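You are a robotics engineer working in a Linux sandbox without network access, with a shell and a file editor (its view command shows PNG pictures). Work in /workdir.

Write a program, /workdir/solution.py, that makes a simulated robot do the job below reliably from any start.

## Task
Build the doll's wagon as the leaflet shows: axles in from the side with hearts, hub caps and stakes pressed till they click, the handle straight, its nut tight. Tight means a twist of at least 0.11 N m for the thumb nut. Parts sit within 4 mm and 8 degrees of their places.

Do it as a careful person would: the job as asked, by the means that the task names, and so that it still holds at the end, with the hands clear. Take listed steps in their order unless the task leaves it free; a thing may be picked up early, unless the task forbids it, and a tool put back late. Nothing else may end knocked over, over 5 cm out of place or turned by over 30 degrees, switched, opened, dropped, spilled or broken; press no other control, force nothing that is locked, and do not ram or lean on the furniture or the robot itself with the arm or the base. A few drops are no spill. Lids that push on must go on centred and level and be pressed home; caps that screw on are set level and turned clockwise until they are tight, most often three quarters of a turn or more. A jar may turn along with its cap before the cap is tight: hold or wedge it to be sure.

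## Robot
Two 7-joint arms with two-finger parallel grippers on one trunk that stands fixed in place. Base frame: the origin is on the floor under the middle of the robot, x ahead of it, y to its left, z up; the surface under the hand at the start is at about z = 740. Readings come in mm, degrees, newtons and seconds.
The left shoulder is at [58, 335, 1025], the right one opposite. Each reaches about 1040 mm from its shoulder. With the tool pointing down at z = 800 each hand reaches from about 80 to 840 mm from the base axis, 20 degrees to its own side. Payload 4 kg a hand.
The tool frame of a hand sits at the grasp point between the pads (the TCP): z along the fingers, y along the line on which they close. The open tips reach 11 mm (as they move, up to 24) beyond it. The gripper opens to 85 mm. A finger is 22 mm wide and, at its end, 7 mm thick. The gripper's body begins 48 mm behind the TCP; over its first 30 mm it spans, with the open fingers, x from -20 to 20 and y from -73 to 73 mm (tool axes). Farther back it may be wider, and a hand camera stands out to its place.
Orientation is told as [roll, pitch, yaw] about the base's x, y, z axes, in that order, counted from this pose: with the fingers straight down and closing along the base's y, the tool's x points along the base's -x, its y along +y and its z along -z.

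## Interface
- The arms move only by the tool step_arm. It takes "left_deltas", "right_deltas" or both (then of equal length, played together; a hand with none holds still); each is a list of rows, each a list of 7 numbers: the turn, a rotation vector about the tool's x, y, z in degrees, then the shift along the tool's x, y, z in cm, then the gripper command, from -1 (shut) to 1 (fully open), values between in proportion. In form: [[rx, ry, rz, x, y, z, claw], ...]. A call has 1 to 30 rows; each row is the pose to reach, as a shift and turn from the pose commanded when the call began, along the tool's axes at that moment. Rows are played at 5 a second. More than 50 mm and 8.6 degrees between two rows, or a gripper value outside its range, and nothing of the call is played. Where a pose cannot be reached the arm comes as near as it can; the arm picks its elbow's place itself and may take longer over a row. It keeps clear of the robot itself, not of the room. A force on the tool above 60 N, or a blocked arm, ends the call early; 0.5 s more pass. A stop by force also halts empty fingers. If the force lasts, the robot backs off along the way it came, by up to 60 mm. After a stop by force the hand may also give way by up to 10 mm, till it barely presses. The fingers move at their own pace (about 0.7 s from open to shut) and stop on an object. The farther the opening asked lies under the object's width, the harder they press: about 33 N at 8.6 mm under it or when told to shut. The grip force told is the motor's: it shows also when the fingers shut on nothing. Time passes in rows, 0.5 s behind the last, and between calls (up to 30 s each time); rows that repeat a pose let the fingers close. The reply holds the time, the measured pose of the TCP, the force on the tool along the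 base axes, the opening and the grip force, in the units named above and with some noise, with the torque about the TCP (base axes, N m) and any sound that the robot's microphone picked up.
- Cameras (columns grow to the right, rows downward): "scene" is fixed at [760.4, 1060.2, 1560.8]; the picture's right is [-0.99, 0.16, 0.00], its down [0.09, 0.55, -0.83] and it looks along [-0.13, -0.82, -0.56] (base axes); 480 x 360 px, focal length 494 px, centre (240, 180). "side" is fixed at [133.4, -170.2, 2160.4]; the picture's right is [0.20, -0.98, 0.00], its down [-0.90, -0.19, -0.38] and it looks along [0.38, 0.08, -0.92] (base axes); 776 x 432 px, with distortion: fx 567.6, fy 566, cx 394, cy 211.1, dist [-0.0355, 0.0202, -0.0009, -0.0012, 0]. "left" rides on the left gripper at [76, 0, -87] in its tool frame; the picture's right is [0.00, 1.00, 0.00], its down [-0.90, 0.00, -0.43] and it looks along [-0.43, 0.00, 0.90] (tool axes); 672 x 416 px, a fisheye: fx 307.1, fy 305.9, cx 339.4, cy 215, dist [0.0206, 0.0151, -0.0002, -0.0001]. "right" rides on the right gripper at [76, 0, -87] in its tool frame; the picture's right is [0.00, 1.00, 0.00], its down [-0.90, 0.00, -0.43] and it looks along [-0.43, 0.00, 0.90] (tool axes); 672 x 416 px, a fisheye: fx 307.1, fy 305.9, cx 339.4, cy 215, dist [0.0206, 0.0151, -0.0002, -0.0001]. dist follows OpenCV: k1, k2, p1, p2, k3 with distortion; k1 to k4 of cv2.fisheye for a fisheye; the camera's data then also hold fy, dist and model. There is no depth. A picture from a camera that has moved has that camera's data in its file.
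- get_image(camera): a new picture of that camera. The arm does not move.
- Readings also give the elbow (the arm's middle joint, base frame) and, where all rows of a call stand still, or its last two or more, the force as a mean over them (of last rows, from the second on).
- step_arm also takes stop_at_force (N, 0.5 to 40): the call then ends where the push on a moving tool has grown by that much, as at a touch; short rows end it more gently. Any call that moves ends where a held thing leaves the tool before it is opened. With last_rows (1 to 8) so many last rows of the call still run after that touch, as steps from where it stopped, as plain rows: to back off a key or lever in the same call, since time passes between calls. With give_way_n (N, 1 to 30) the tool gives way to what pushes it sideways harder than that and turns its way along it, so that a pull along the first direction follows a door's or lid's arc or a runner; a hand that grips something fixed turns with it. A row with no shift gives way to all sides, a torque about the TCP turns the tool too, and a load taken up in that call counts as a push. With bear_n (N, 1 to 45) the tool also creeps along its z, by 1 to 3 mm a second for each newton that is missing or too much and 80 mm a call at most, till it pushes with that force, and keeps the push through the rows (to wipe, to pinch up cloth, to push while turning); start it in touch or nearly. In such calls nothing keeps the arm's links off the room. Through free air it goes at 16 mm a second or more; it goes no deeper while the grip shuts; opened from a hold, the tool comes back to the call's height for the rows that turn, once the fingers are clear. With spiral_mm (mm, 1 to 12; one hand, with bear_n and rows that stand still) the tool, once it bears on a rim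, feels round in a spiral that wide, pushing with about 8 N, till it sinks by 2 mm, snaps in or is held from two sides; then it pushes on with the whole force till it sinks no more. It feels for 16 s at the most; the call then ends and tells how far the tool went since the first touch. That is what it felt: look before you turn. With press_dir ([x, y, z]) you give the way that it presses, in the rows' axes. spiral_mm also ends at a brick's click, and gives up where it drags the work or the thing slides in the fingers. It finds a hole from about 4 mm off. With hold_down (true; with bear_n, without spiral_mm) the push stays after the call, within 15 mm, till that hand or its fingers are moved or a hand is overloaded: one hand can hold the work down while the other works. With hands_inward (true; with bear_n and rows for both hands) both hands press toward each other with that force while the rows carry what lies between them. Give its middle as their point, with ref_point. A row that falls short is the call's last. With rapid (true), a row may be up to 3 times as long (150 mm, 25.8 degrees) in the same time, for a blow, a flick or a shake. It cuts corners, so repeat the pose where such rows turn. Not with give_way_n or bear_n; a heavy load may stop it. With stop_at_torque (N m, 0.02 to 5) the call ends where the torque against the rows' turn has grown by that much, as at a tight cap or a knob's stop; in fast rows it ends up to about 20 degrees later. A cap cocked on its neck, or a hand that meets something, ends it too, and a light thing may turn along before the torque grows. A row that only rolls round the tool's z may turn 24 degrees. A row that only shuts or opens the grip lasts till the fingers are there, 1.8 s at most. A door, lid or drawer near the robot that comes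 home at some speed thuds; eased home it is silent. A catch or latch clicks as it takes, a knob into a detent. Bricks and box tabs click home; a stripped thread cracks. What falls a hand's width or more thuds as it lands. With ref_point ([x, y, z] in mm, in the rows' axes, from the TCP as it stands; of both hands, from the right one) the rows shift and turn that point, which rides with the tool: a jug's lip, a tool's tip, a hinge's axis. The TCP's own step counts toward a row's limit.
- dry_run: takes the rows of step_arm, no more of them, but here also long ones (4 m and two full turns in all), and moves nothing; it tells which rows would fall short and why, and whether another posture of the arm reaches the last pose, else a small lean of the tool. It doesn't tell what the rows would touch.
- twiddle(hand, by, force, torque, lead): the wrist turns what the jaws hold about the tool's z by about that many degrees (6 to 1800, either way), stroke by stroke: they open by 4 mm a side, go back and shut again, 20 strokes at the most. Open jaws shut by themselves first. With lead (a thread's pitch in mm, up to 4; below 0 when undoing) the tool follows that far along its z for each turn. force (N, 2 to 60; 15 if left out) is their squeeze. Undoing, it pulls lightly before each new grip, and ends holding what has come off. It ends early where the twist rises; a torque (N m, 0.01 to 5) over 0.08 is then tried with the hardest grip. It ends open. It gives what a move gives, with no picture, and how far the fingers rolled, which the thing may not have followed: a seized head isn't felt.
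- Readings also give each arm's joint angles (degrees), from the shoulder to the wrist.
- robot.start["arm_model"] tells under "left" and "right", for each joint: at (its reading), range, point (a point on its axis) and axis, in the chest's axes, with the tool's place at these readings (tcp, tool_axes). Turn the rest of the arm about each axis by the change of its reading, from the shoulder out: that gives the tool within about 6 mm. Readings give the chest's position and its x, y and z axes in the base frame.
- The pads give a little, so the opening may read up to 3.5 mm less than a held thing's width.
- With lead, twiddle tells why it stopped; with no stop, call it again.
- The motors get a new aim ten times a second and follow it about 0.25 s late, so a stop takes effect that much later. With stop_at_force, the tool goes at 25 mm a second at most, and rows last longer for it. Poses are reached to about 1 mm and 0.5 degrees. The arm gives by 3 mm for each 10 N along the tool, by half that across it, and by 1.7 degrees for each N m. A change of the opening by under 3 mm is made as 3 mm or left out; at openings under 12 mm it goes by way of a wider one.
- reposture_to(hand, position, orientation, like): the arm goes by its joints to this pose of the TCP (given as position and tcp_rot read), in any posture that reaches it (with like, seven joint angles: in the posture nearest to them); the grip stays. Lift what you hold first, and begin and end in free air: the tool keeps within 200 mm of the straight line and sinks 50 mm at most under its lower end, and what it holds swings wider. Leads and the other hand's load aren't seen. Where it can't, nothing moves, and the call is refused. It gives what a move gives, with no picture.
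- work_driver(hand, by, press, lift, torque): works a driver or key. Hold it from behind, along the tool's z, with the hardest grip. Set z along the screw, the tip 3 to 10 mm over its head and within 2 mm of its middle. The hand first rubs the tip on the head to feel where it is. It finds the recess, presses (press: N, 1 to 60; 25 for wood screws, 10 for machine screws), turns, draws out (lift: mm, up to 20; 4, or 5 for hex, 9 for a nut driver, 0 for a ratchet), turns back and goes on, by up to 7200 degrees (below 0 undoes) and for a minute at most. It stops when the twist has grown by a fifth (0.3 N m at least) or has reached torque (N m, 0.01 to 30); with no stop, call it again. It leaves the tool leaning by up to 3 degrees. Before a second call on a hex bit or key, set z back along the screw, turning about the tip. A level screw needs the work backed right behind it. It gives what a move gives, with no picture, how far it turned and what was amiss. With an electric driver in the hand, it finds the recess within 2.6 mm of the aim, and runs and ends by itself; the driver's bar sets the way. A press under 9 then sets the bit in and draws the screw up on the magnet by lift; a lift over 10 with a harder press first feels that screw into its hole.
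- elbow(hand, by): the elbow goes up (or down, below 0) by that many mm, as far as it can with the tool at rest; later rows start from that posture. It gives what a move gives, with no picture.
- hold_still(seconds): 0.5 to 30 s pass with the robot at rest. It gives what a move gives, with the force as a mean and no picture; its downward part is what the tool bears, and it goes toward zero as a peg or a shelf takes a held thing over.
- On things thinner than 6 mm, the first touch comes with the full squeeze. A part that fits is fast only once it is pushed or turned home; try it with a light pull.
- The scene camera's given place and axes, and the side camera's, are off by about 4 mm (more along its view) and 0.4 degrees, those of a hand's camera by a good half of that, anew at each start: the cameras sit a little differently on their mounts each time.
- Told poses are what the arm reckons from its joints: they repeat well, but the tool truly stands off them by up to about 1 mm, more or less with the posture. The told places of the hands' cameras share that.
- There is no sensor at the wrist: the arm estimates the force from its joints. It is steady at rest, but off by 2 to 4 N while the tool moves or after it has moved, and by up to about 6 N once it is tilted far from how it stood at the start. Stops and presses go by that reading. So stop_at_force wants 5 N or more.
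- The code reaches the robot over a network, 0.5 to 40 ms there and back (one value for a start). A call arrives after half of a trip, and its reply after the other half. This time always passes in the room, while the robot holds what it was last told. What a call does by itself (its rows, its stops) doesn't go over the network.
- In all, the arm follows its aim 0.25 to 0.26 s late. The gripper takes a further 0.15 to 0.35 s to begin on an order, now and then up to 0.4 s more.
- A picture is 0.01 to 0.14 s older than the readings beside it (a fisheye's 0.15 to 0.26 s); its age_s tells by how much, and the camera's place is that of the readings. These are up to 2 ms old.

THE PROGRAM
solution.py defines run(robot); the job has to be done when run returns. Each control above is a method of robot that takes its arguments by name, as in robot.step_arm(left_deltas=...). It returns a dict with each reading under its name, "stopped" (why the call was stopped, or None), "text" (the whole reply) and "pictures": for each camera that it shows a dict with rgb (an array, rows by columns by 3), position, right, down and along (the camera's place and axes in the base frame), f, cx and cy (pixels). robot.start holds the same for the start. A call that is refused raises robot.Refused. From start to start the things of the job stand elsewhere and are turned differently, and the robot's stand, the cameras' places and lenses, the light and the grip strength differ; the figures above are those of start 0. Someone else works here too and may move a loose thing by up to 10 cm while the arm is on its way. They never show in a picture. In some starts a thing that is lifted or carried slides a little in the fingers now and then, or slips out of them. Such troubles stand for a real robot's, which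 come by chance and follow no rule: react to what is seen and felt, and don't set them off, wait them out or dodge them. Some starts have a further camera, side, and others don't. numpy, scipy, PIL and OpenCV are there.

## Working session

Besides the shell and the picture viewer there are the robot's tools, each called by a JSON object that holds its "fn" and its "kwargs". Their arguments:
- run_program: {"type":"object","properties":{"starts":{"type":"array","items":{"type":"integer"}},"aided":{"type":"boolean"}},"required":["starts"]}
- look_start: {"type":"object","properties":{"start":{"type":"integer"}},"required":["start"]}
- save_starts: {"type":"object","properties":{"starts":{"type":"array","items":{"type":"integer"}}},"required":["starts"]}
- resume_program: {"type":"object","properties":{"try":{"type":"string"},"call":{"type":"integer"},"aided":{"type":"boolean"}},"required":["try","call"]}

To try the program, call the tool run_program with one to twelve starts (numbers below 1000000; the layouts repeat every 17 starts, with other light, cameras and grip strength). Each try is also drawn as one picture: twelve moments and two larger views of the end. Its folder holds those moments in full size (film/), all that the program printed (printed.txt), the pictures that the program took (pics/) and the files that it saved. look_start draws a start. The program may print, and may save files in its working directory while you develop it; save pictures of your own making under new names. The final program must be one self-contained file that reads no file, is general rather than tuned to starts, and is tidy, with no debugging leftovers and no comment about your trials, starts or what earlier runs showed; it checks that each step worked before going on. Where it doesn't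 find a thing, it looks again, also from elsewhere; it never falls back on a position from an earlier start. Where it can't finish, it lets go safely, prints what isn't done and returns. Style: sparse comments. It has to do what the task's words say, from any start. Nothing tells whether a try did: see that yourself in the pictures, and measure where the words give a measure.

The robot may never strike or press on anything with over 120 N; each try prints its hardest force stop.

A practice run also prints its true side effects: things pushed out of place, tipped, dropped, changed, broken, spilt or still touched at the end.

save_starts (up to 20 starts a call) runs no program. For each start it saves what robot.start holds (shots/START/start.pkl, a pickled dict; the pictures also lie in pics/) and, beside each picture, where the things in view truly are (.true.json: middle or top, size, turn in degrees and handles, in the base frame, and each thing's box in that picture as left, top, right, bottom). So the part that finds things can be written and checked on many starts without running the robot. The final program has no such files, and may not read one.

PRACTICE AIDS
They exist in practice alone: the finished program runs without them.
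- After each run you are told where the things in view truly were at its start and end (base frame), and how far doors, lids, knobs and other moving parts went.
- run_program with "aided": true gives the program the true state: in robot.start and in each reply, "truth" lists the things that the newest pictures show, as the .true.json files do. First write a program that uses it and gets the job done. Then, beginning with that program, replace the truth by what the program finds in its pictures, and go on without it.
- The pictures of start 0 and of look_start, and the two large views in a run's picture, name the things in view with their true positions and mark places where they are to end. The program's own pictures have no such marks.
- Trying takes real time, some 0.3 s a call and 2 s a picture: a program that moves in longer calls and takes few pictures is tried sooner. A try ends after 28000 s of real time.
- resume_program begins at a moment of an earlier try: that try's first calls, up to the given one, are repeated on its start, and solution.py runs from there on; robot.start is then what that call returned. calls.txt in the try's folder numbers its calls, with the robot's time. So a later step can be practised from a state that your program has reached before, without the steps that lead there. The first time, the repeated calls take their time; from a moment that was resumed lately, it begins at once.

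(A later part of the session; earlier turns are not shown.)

View /workdir/v/side_0.png

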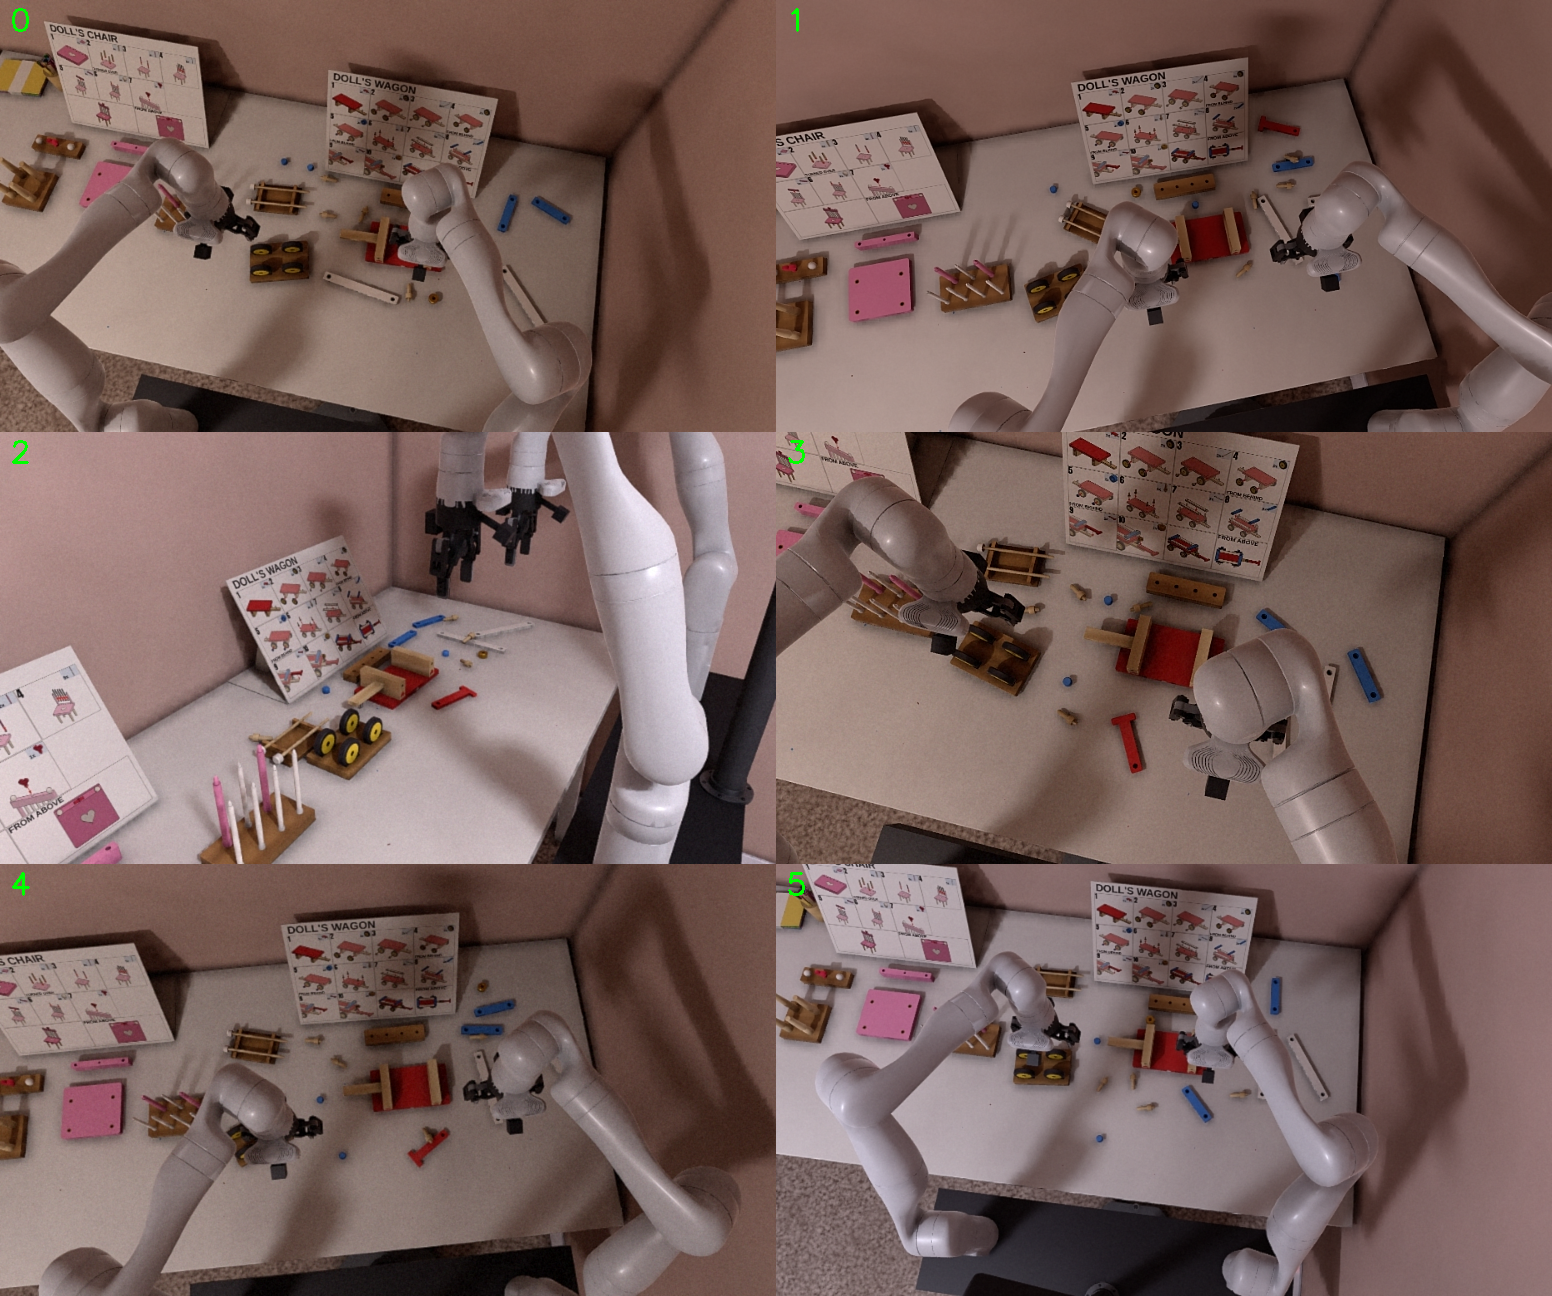

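View /workdir/v/side_1.png

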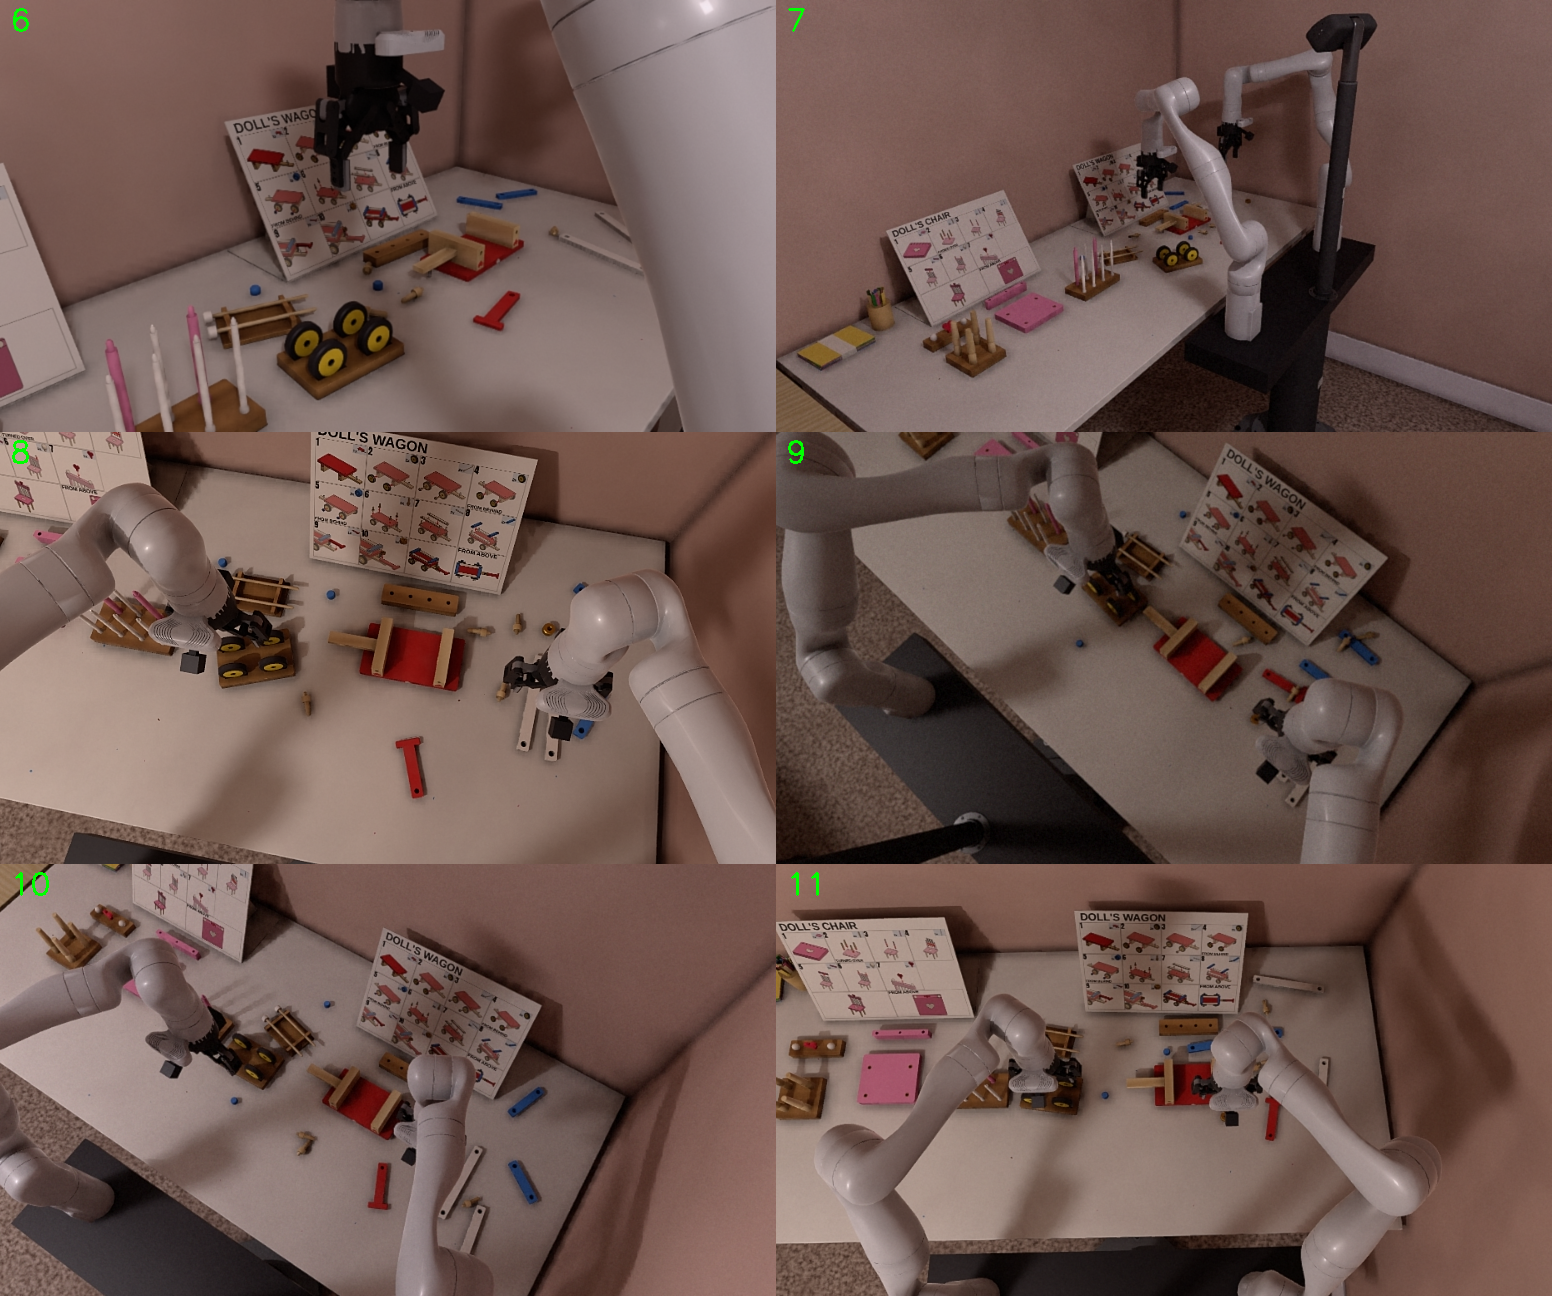

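View /workdir/v/side_2.png

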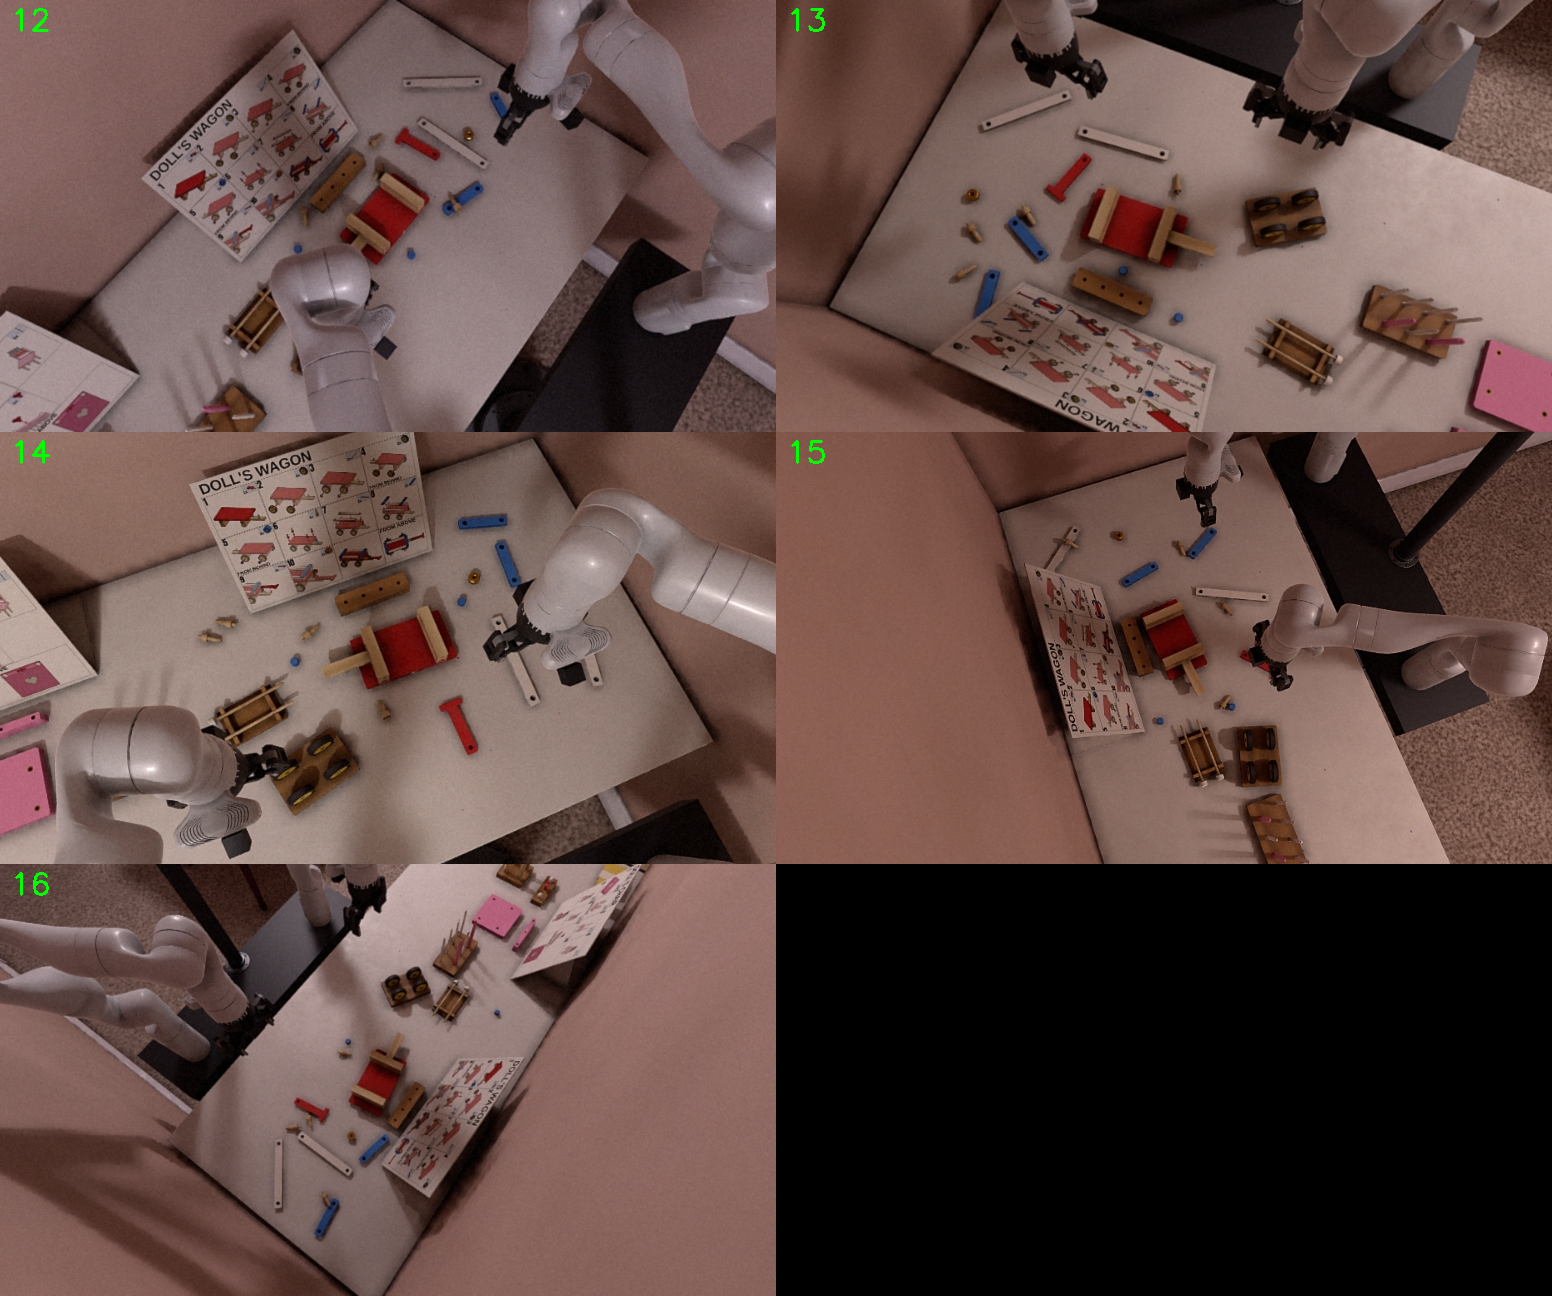

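```bash
cd /workdir; cat > solution.py <<'E'
import numpy as np, cv2, os, sys, time
from scipy.spatial.transform import Rotation as Rot
R0=np.diag([-1.,1,-1])
def rpy(r,p,y): return Rot.from_euler('xyz',[r,p,y],degrees=True).as_matrix()@R0
class Hand:
    def __init__(s,robot,n):
        s.r=robot;s.n=n;s.g=1
        s.p=np.array(robot.start[n+'_position']);s.R=rpy(*robot.start[n+'_tcp_rot'])
    def go(s,p,R,g=None):
        if g is not None: s.g=g
        p=np.array(p,float)
        while True:
            d=s.R.T@(p-s.p); w=Rot.from_matrix(s.R.T@R).as_rotvec(degrees=True)
            n=int(max(1,np.ceil(np.linalg.norm(d)/40),np.ceil(np.linalg.norm(w)/8)))
            m=min(n,28)
            rows=[[*(w*k/n),*(d*k/n/10),s.g] for k in range(1,m+1)]
            o=s.r.step_arm(**{s.n+'_deltas':rows+[rows[-1]]})
            s.p=s.p+s.R@d*m/n; s.R=s.R@Rot.from_rotvec(w*m/n,degrees=True).as_matrix()
            if m==n: break
        print(s.n,p.round(),o[s.n+'_position'],o[s.n+'_tcp_rot'],o[s.n+'_joint angles'],o['stopped'],o['time'],list(o.get('pictures',{})))
        return o
    def cam(s,pos,look,yaw=0):
        look=np.array(look,float);pos=np.array(pos,float)
        a=look-pos;a/=np.linalg.norm(a)
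        r=np.array([-np.sin(np.radians(yaw)),np.cos(np.radians(yaw)),0]);r-=a*(a@r);r/=np.linalg.norm(r)
        d=np.cross(a,r)
        C=np.array([[0,1,0],[-.9031,0,-.4295],[-.4295,0,.9031]]).T
        R=np.array([r,d,a]).T@C.T
        s.go(pos-R@np.array([76,0,-87]),R)
        o=s.r.get_image(camera=s.n)
        return o
def run(robot):
    print(os.getcwd(),os.listdir('.'),[a for a in dir(robot) if not a.startswith('__')])
    print(robot.start.get('truth'))
    L=Hand(robot,'left');R=Hand(robot,'right')
    L.go([400,400,1050],R0)
    o=R.cam([560,-65,1040],[860,-65,880])
    print({k:(v if k!='pictures' else 0) for k,v in o.items()})
    for y in (-150,20):
        R.cam([690,y,1050],[880,y,940])
        R.cam([650,y,990],[830,y,850])
    R.cam([440,-65,960],[600,-65,770])
    R.cam([440,60,960],[600,60,770])
    R.cam([560,-60,960],[600,-60,770])
    R.cam([420,-150,930],[500,-150,750])
    L.cam([560,240,960],[680,240,760])
    L.cam([380,210,960],[500,210,760])
    robot.get_image(camera='side')
E
```

```text
(no output)
```

{"fn": "run_program", "kwargs": {"starts": [0], "aided": true}}

```text
start 0: the program ran to its end; ended at 21 s after 24 calls; force stops 0; side effects: none; picture: runs/002_start0/film.png
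truly, at the start (base frame, mm): doll wagon body middle [614.0, -65.0, 768.0], turned 93.0 degrees; wagon axle middle [657.0, 260.0, 761.0], turned -174.0 degrees; wagon wheel middle [468.0, 244.0, 774.0], turned -74.0 degrees; wagon wheel middle [491.0, 168.0, 774.0], turned -74.0 degrees; wagon axle middle [701.0, 264.0, 761.0], turned -174.0 degrees; wagon wheel middle [522.0, 260.0, 774.0], turned -74.0 degrees; wagon wheel middle [544.0, 183.0, 774.0], turned -74.0 degrees; long side rail middle [481.0, -10.0, 745.0], turned 82.0 degrees; short end rail middle [764.0, -351.0, 745.0], turned 170.0 degrees; long side rail middle [535.0, -422.0, 745.0], turned 41.0 degrees; short end rail middle [796.0, -465.0, 745.0], turned 66.0 degrees; wagon handle middle [627.0, -285.0, 744.0], turned -21.0 degrees; hub cap middle [792.0, 281.0, 746.0], turned -40.0 degrees; hub cap middle [789.0, 204.0, 746.0], turned 96.0 degrees; corner stake middle [659.0, 120.0, 748.0], turned -23.0 degrees; corner stake middle [495.0, -133.0, 748.0], turned -82.0 degrees
truly, at the end (base frame, mm): doll wagon body middle [614.0, -65.0, 768.0], turned 93.0 degrees; wagon axle middle [657.0, 260.0, 761.0], turned -174.0 degrees; wagon wheel middle [468.0, 244.0, 774.0], turned -74.0 degrees; wagon wheel middle [491.0, 168.0, 774.0], turned -74.0 degrees; wagon axle middle [701.0, 264.0, 761.0], turned -174.0 degrees; wagon wheel middle [522.0, 260.0, 774.0], turned -74.0 degrees; wagon wheel middle [544.0, 183.0, 774.0], turned -74.0 degrees; long side rail middle [481.0, -10.0, 745.0], turned 82.0 degrees; short end rail middle [764.0, -351.0, 745.0], turned 170.0 degrees; long side rail middle [535.0, -422.0, 745.0], turned 41.0 degrees; short end rail middle [796.0, -465.0, 745.0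], turned 66.0 degrees; wagon handle middle [627.0, -285.0, 744.0], turned -21.0 degrees; hub cap middle [792.0, 281.0, 746.0], turned -40.0 degrees; hub cap middle [789.0, 204.0, 746.0], turned 96.0 degrees; corner stake middle [659.0, 120.0, 748.0], turned -23.0 degrees; corner stake middle [495.0, -133.0, 748.0], turned -82.0 degrees
rail', 'centre': [481.0, -10.0, 745.0], 'size': [200.0, 22.0, 10.0], 'yaw': 82.0, 'tilt': 0, 'foot_top_z': [740.0, 750.0]}, {'name': 'short end rail', 'centre': [764.0, -351.0, 745.0], 'size': [110.0, 22.0, 10.0], 'yaw': 170.0, 'tilt': 0, 'foot_top_z': [740.0, 750.0]}, {'name': 'long side rail', 'centre': [535.0, -422.0, 745.0], 'size': [200.0, 22.0, 10.0], 'yaw': 41.0, 'tilt': 0, 'foot_top_z': [740.0, 750.0]}, {'name': 'short end rail', 'centre': [796.0, -465.0, 745.0], 'size': [110.0, 22.0, 10.0], 'yaw': 66.0, 'tilt': 0, 'foot_top_z': [740.0, 750.0]}, {'name': 'wagon handle', 'centre': [627.0, -285.0, 744.0], 'size': [112.0, 48.0, 9.0], 'yaw': -21.0, 'tilt': 0, 'foot_top_z': [740.0, 749.0]}, {'name': 'hub cap', 'centre': [792.0, 281.0, 746.0], 'size': [18.0, 18.0, 13.0], 'yaw': -40.0, 'tilt': 0, 'foot_top_z': [740.0, 753.0]}, {'name': 'hub cap', 'centre': [789.0, 204.0, 746.0], 'size': [18.0, 18.0, 13.0], 'yaw': 96.0, 'tilt': 0, 'foot_top_z': [740.0, 753.0]}, {'name': 'corner stake', 'centre': [659.0, 120.0, 748.0], 'size': [17.0, 17.0, 48.0], 'yaw': -23.0, 'tilt': 98, 'foot_top_z': [734.0, 761.0]}, {'name': 'corner stake', 'centre': [495.0, -133.0, 748.0], 'size': [17.0, 17.0, 48.0], 'yaw': -82.0, 'tilt': 98, 'foot_top_z': [734.0, 761.0]}], 'pictures': 0}
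right [ 802. -150. 1021.] [801.6, -150.6, 1021.5] [0.0, -34.5, 0.0] [4.2, 46.2, -31.5, 57.1, 43.4, 53.2, 141.2] None 5.3 []
right [ 757. -150.  946.] [757.0, -150.4, 946.6] [0.1, -26.8, 0.0] [3.1, 47.5, -31.5, 65.4, 41.8, 51.5, 138.6] None 6.6 []
right [ 802.   20. 1021.] [801.5, 19.8, 1021.5] [0.0, -34.5, 0.0] [25.8, 58.7, -26.9, 28.7, 45.1, 68.4, 138.3] None 8.4 []
right [757.  20. 946.] [756.7, 19.5, 946.6] [-0.2, -26.7, 0.0] [23.7, 58.0, -27.8, 41.1, 42.6, 65.4, 133.2] None 9.7 []
right [536. -65. 895.] [534.9, -65.9, 895.3] [0.1, -14.9, -0.1] [12.8, 36.4, -32.9, 93.7, 38.6, 48.6, 117.0] None 11.8 []
right [536.  60. 895.] [535.3, 60.2, 894.6] [0.1, -14.8, -0.1] [28.0, 45.5, -31.3, 75.7, 39.2, 59.1, 111.1] None 13.3 []
right [614. -60. 858.] [614.1, -60.8, 857.5] [0.0, 13.2, -0.2] [13.4, 66.2, -37.1, 38.3, 26.2, 93.0, 144.5] None 14.9 []
right [ 494. -150.  841.] [493.4, -150.5, 841.2] [0.3, 1.3, -0.2] [-2.0, 42.3, -38.6, 96.5, 30.5, 53.3, 131.4] None 16.8 []
left [644. 240. 881.] [644.4, 239.5, 879.9] [-0.1, -5.5, 0.0] [-14.0, 51.5, -47.8, 74.3, 41.4, 65.8, 143.4] None 19.3 []
left [464. 210. 881.] [463.2, 210.3, 880.8] [-0.1, -5.7, 0.0] [-17.9, 33.8, -51.6, 110.0, 39.0, 48.9, 126.1] None 21.0 []
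```

```bash
cd /workdir; ls -R runs/002_start0 | head -70; cat runs/002_start0/calls.txt | cut -c1-200; cut -c1-700 runs/002_start0/printed.txt | head -8
```

```text
runs/002_start0:
calls.txt
film
film.png
pics
printed.txt
solution.py

runs/002_start0/film:
00_0s.png
01_0s.png
02_5s.png
03_5s.png
04_5s.png
05_12s.png
06_12s.png
07_19s.png
08_19s.png
09_19s.png
10_21s.png
11_21s.png

runs/002_start0/pics:
000_left.json
000_left.png
000_right.json
000_right.png
000_scene.json
000_scene.png
000_side.json
000_side.png
003_right.json
003_right.png
006_right.json
006_right.png
008_right.json
008_right.png
010_right.json
010_right.png
012_right.json
012_right.png
015_right.json
015_right.png
017_right.json
017_right.png
019_right.json
019_right.png
021_right.json
021_right.png
024_left.json
024_left.png
026_left.json
026_left.png
027_side.json
027_side.png
1 1.9 s step_arm
2 3.6 s step_arm
3 3.6 s get_image
4 5.3 s step_arm
5 5.3 s get_image
6 6.6 s step_arm
7 6.6 s get_image
8 8.4 s step_arm
9 8.4 s get_image
10 9.7 s step_arm
11 9.7 s get_image
12 11.8 s step_arm
13 11.8 s get_image
14 13.3 s step_arm
15 13.4 s get_image
16 14.9 s step_arm
17 14.9 s get_image
18 16.8 s step_arm
19 16.8 s get_image
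20 19.3 s step_arm
21 19.3 s get_image
22 21.0 s step_arm
23 21.0 s get_image
24 21.0 s get_image
/workdir/runs/002_start0 ['.link', 'solution.py', 'printed.txt', 'pics'] ['Refused', '_answer', '_n', 'start']
[{'name': 'doll wagon body', 'centre': [614.0, -65.0, 768.0], 'size': [272.0, 110.0, 56.0], 'yaw': 93.0, 'tilt': 180, 'foot_top_z': [740.0, 796.0]}, {'name': 'wagon axle', 'centre': [657.0, 260.0, 761.0], 'size': [18.0, 18.0, 163.0], 'yaw': -174.0, 'tilt': 90, 'foot_top_z': [750.0, 772.0]}, {'name': 'wagon wheel', 'centre': [468.0, 244.0, 774.0], 'size': [56.0, 56.0, 14.0], 'yaw': -74.0, 'tilt': 90, 'foot_top_z': [744.0, 803.0]}, {'name': 'wagon wheel', 'centre': [491.0, 168.0, 774.0], 'size': [56.0, 56.0, 14.0], 'yaw': -74.0, 'tilt': 90, 'foot_top_z': [744.0, 803.0]}, {'name': 'wagon axle', 'centre': [701.0, 264.0, 761.0], 'size': [18.0, 18.0, 163.0], 'yaw': -174.0, 'tilt': 90, 'foot_top_z'
left [ 400.  400. 1050.] [399.8, 399.4, 1050.2] [-0.1, -0.1, 0.0] [-66.0, 15.7, -68.1, 98.0, 14.9, 76.4, 175.1] None 1.9 []
right [ 673.  -65. 1015.] [672.4, -65.2, 1014.9] [-0.2, -36.3, 0.1] [15.8, 33.5, -26.6, 81.4, 50.1, 46.5, 116.5] None 3.6 []
{'stopped': None, 'text': 'taken', 'taken': '', 'truth': [{'name': 'doll wagon body', 'centre': [614.0, -65.0, 768.0], 'size': [272.0, 110.0, 56.0], 'yaw': 93.0, 'tilt': 180, 'foot_top_z': [740.0, 796.0]}, {'name': 'wagon axle', 'centre': [657.0, 260.0, 761.0], 'size': [18.0, 18.0, 163.0], 'yaw': -174.0, 'tilt': 90, 'foot_top_z': [750.0, 772.0]}, {'name': 'wagon wheel', 'centre': [468.0, 244.0, 774.0], 'size': [56.0, 56.0, 14.0], 'yaw': -74.0, 'tilt': 90, 'foot_top_z': [744.0, 803.0]}, {'name': 'wagon wheel', 'centre': [491.0, 168.0, 774.0], 'size': [56.0, 56.0, 14.0], 'yaw': -74.0, 'tilt': 90, 'foot_top_z': [744.0, 803.0]}, {'name':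 'wagon axle', 'centre': [701.0, 264.0, 761.0], 'size': [18
right [ 802. -150. 1021.] [801.6, -150.6, 1021.5] [0.0, -34.5, 0.0] [4.2, 46.2, -31.5, 57.1, 43.4, 53.2, 141.2] None 5.3 []
right [ 757. -150.  946.] [757.0, -150.4, 946.6] [0.1, -26.8, 0.0] [3.1, 47.5, -31.5, 65.4, 41.8, 51.5, 138.6] None 6.6 []
right [ 802.   20. 1021.] [801.5, 19.8, 1021.5] [0.0, -34.5, 0.0] [25.8, 58.7, -26.9, 28.7, 45.1, 68.4, 138.3] None 8.4 []
```

View /workdir/runs/002_start0/film.png

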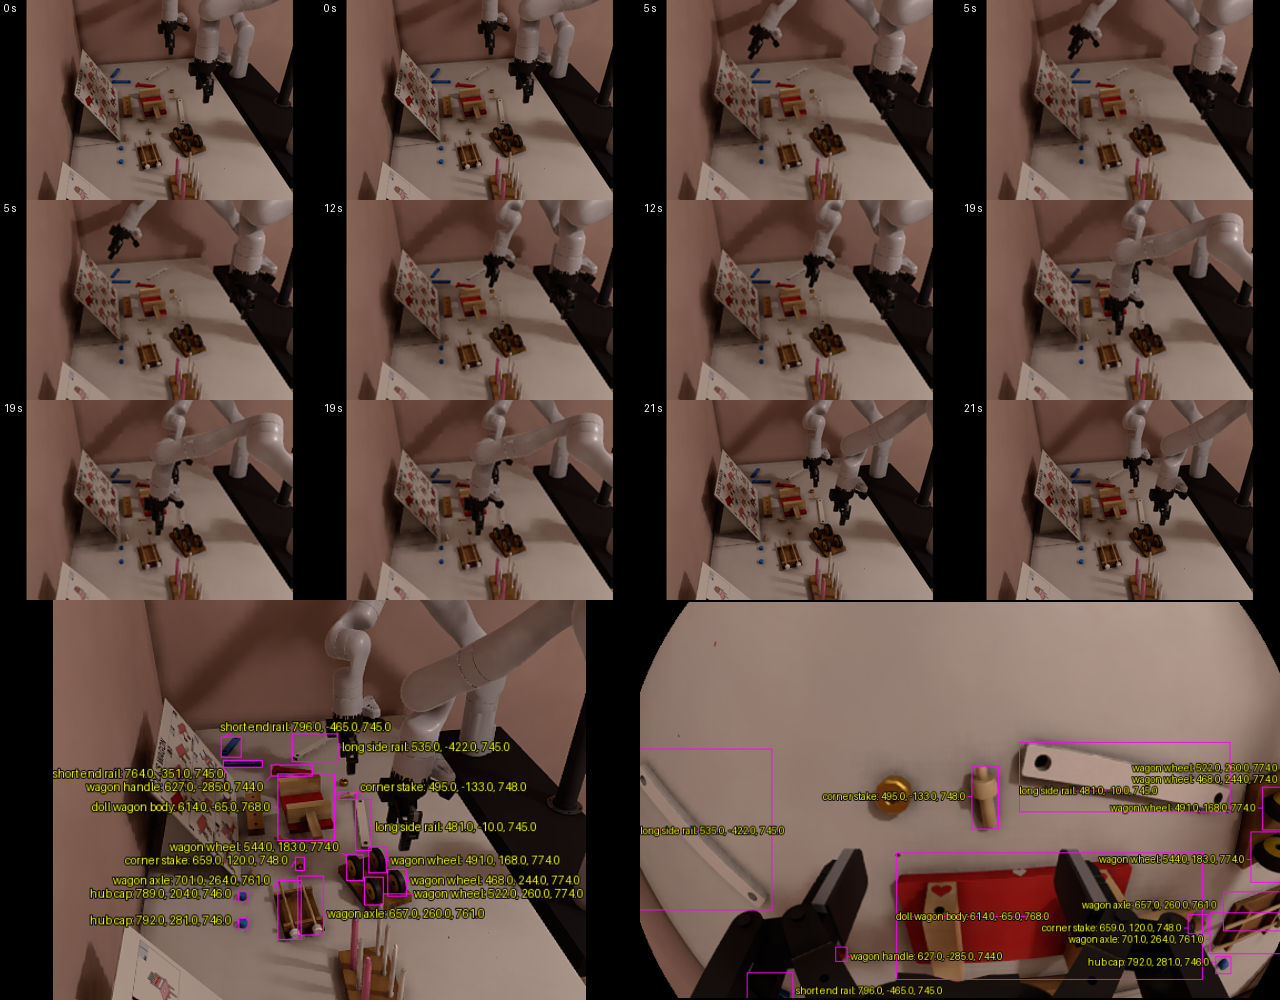

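```bash
cd /workdir; cat > view.py <<'E'
import cv2,sys,numpy as np
# view.py out scale cols rot files...
out=sys.argv[1];sc=float(sys.argv[2]);cols=int(sys.argv[3]);rot=int(sys.argv[4])
ims=[]
for f in sys.argv[5:]:
    crop=None
    if ':' in f: f,c=f.split(':');crop=list(map(int,c.split(',')))
    im=cv2.imread(f)
    if crop: im=im[crop[1]:crop[3],crop[0]:crop[2]]
    im=cv2.resize(im,None,fx=sc,fy=sc,interpolation=cv2.INTER_CUBIC)
    im=np.clip(im*(235/max(60,np.percentile(im,99.5))),0,255).astype(np.uint8)
    if rot: im=im[::-1,::-1].copy()
    cv2.putText(im,f.split('/')[-1][:-4],(4,16),0,.55,(0,255,0),1);ims.append(im)
h=max(i.shape[0] for i in ims);w=max(i.shape[1] for i in ims)
ims=[cv2.copyMakeBorder(i,0,h-i.shape[0],0,w-i.shape[1],0) for i in ims]
while len(ims)%cols: ims.append(np.zeros_like(ims[0]))
cv2.imwrite(out,np.vstack([np.hstack(ims[i:i+cols]) for i in range(0,len(ims),cols)]))
E
P=runs/002_start0/pics; python3 view.py v/a.png 2.3 1 1 $P/003_right.png;  python3 view.py v/b.png 2.3 2 1 $P/010_right.png:150,0,530,330 $P/006_right.png:150,0,530,330 $P/012_right.png:150,0,530,330 $P/008_right.png:150,0,530,330
```

```text
(no output)
```

View /workdir/v/a.png

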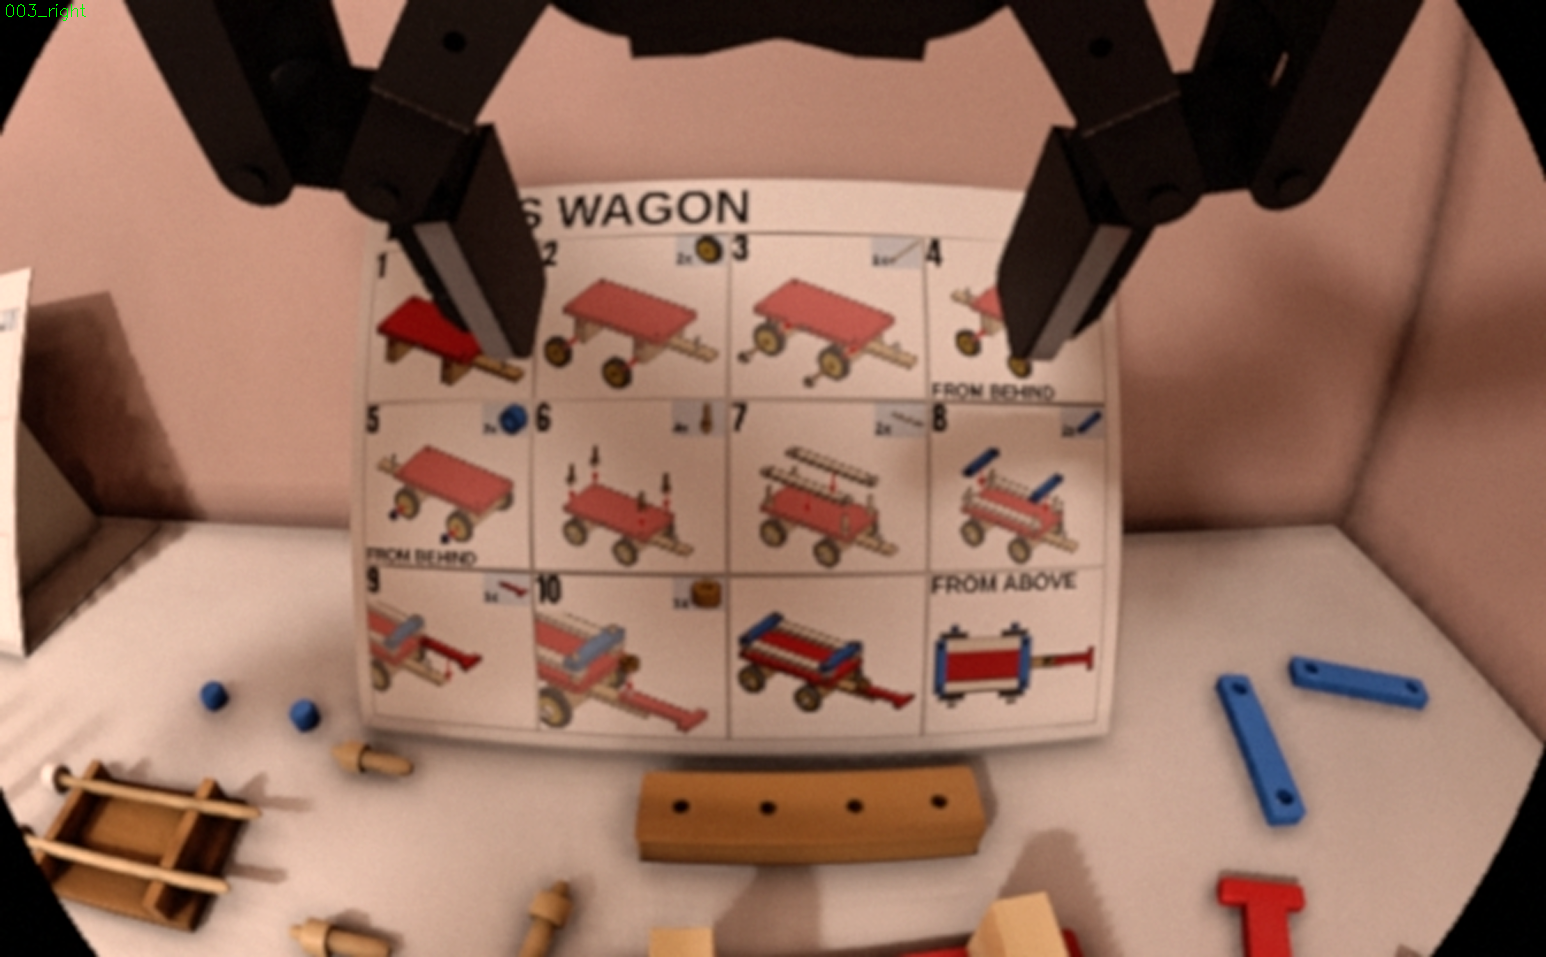

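View /workdir/v/b.png

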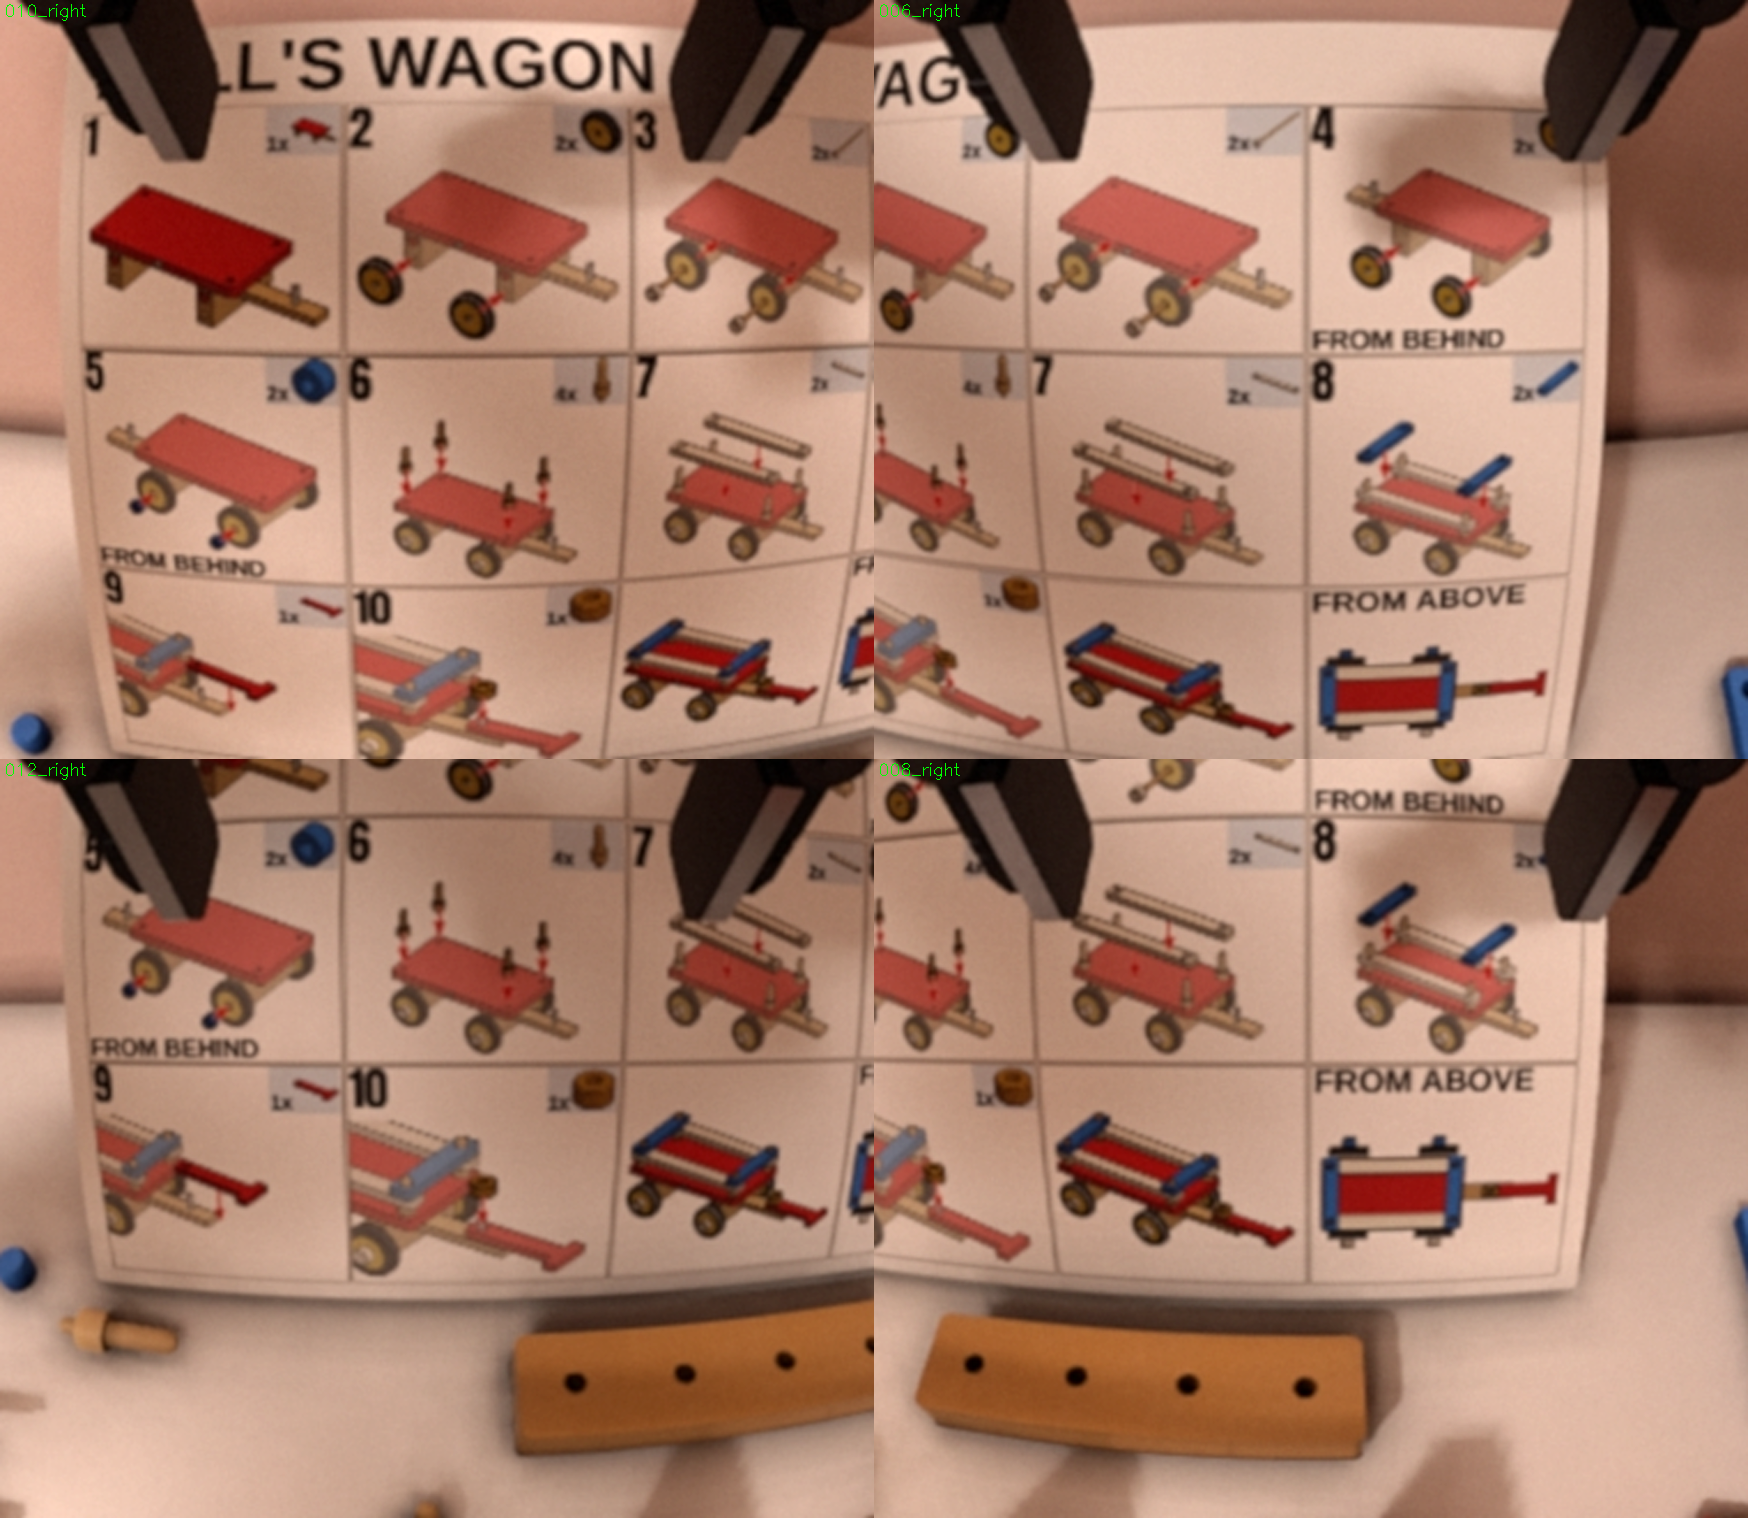

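```bash
cd /workdir; P=runs/002_start0/pics; python3 view.py v/a.png 2.3 2 1 $P/015_right.png:150,70,530,380 $P/017_right.png:130,70,510,380 $P/019_right.png:150,70,530,380 $P/021_right.png:200,100,580,410;  python3 view.py v/b.png 3 2 1 $P/024_left.png:200,120,480,340 $P/026_left.png:200,120,480,340
```

```text
(no output)
```

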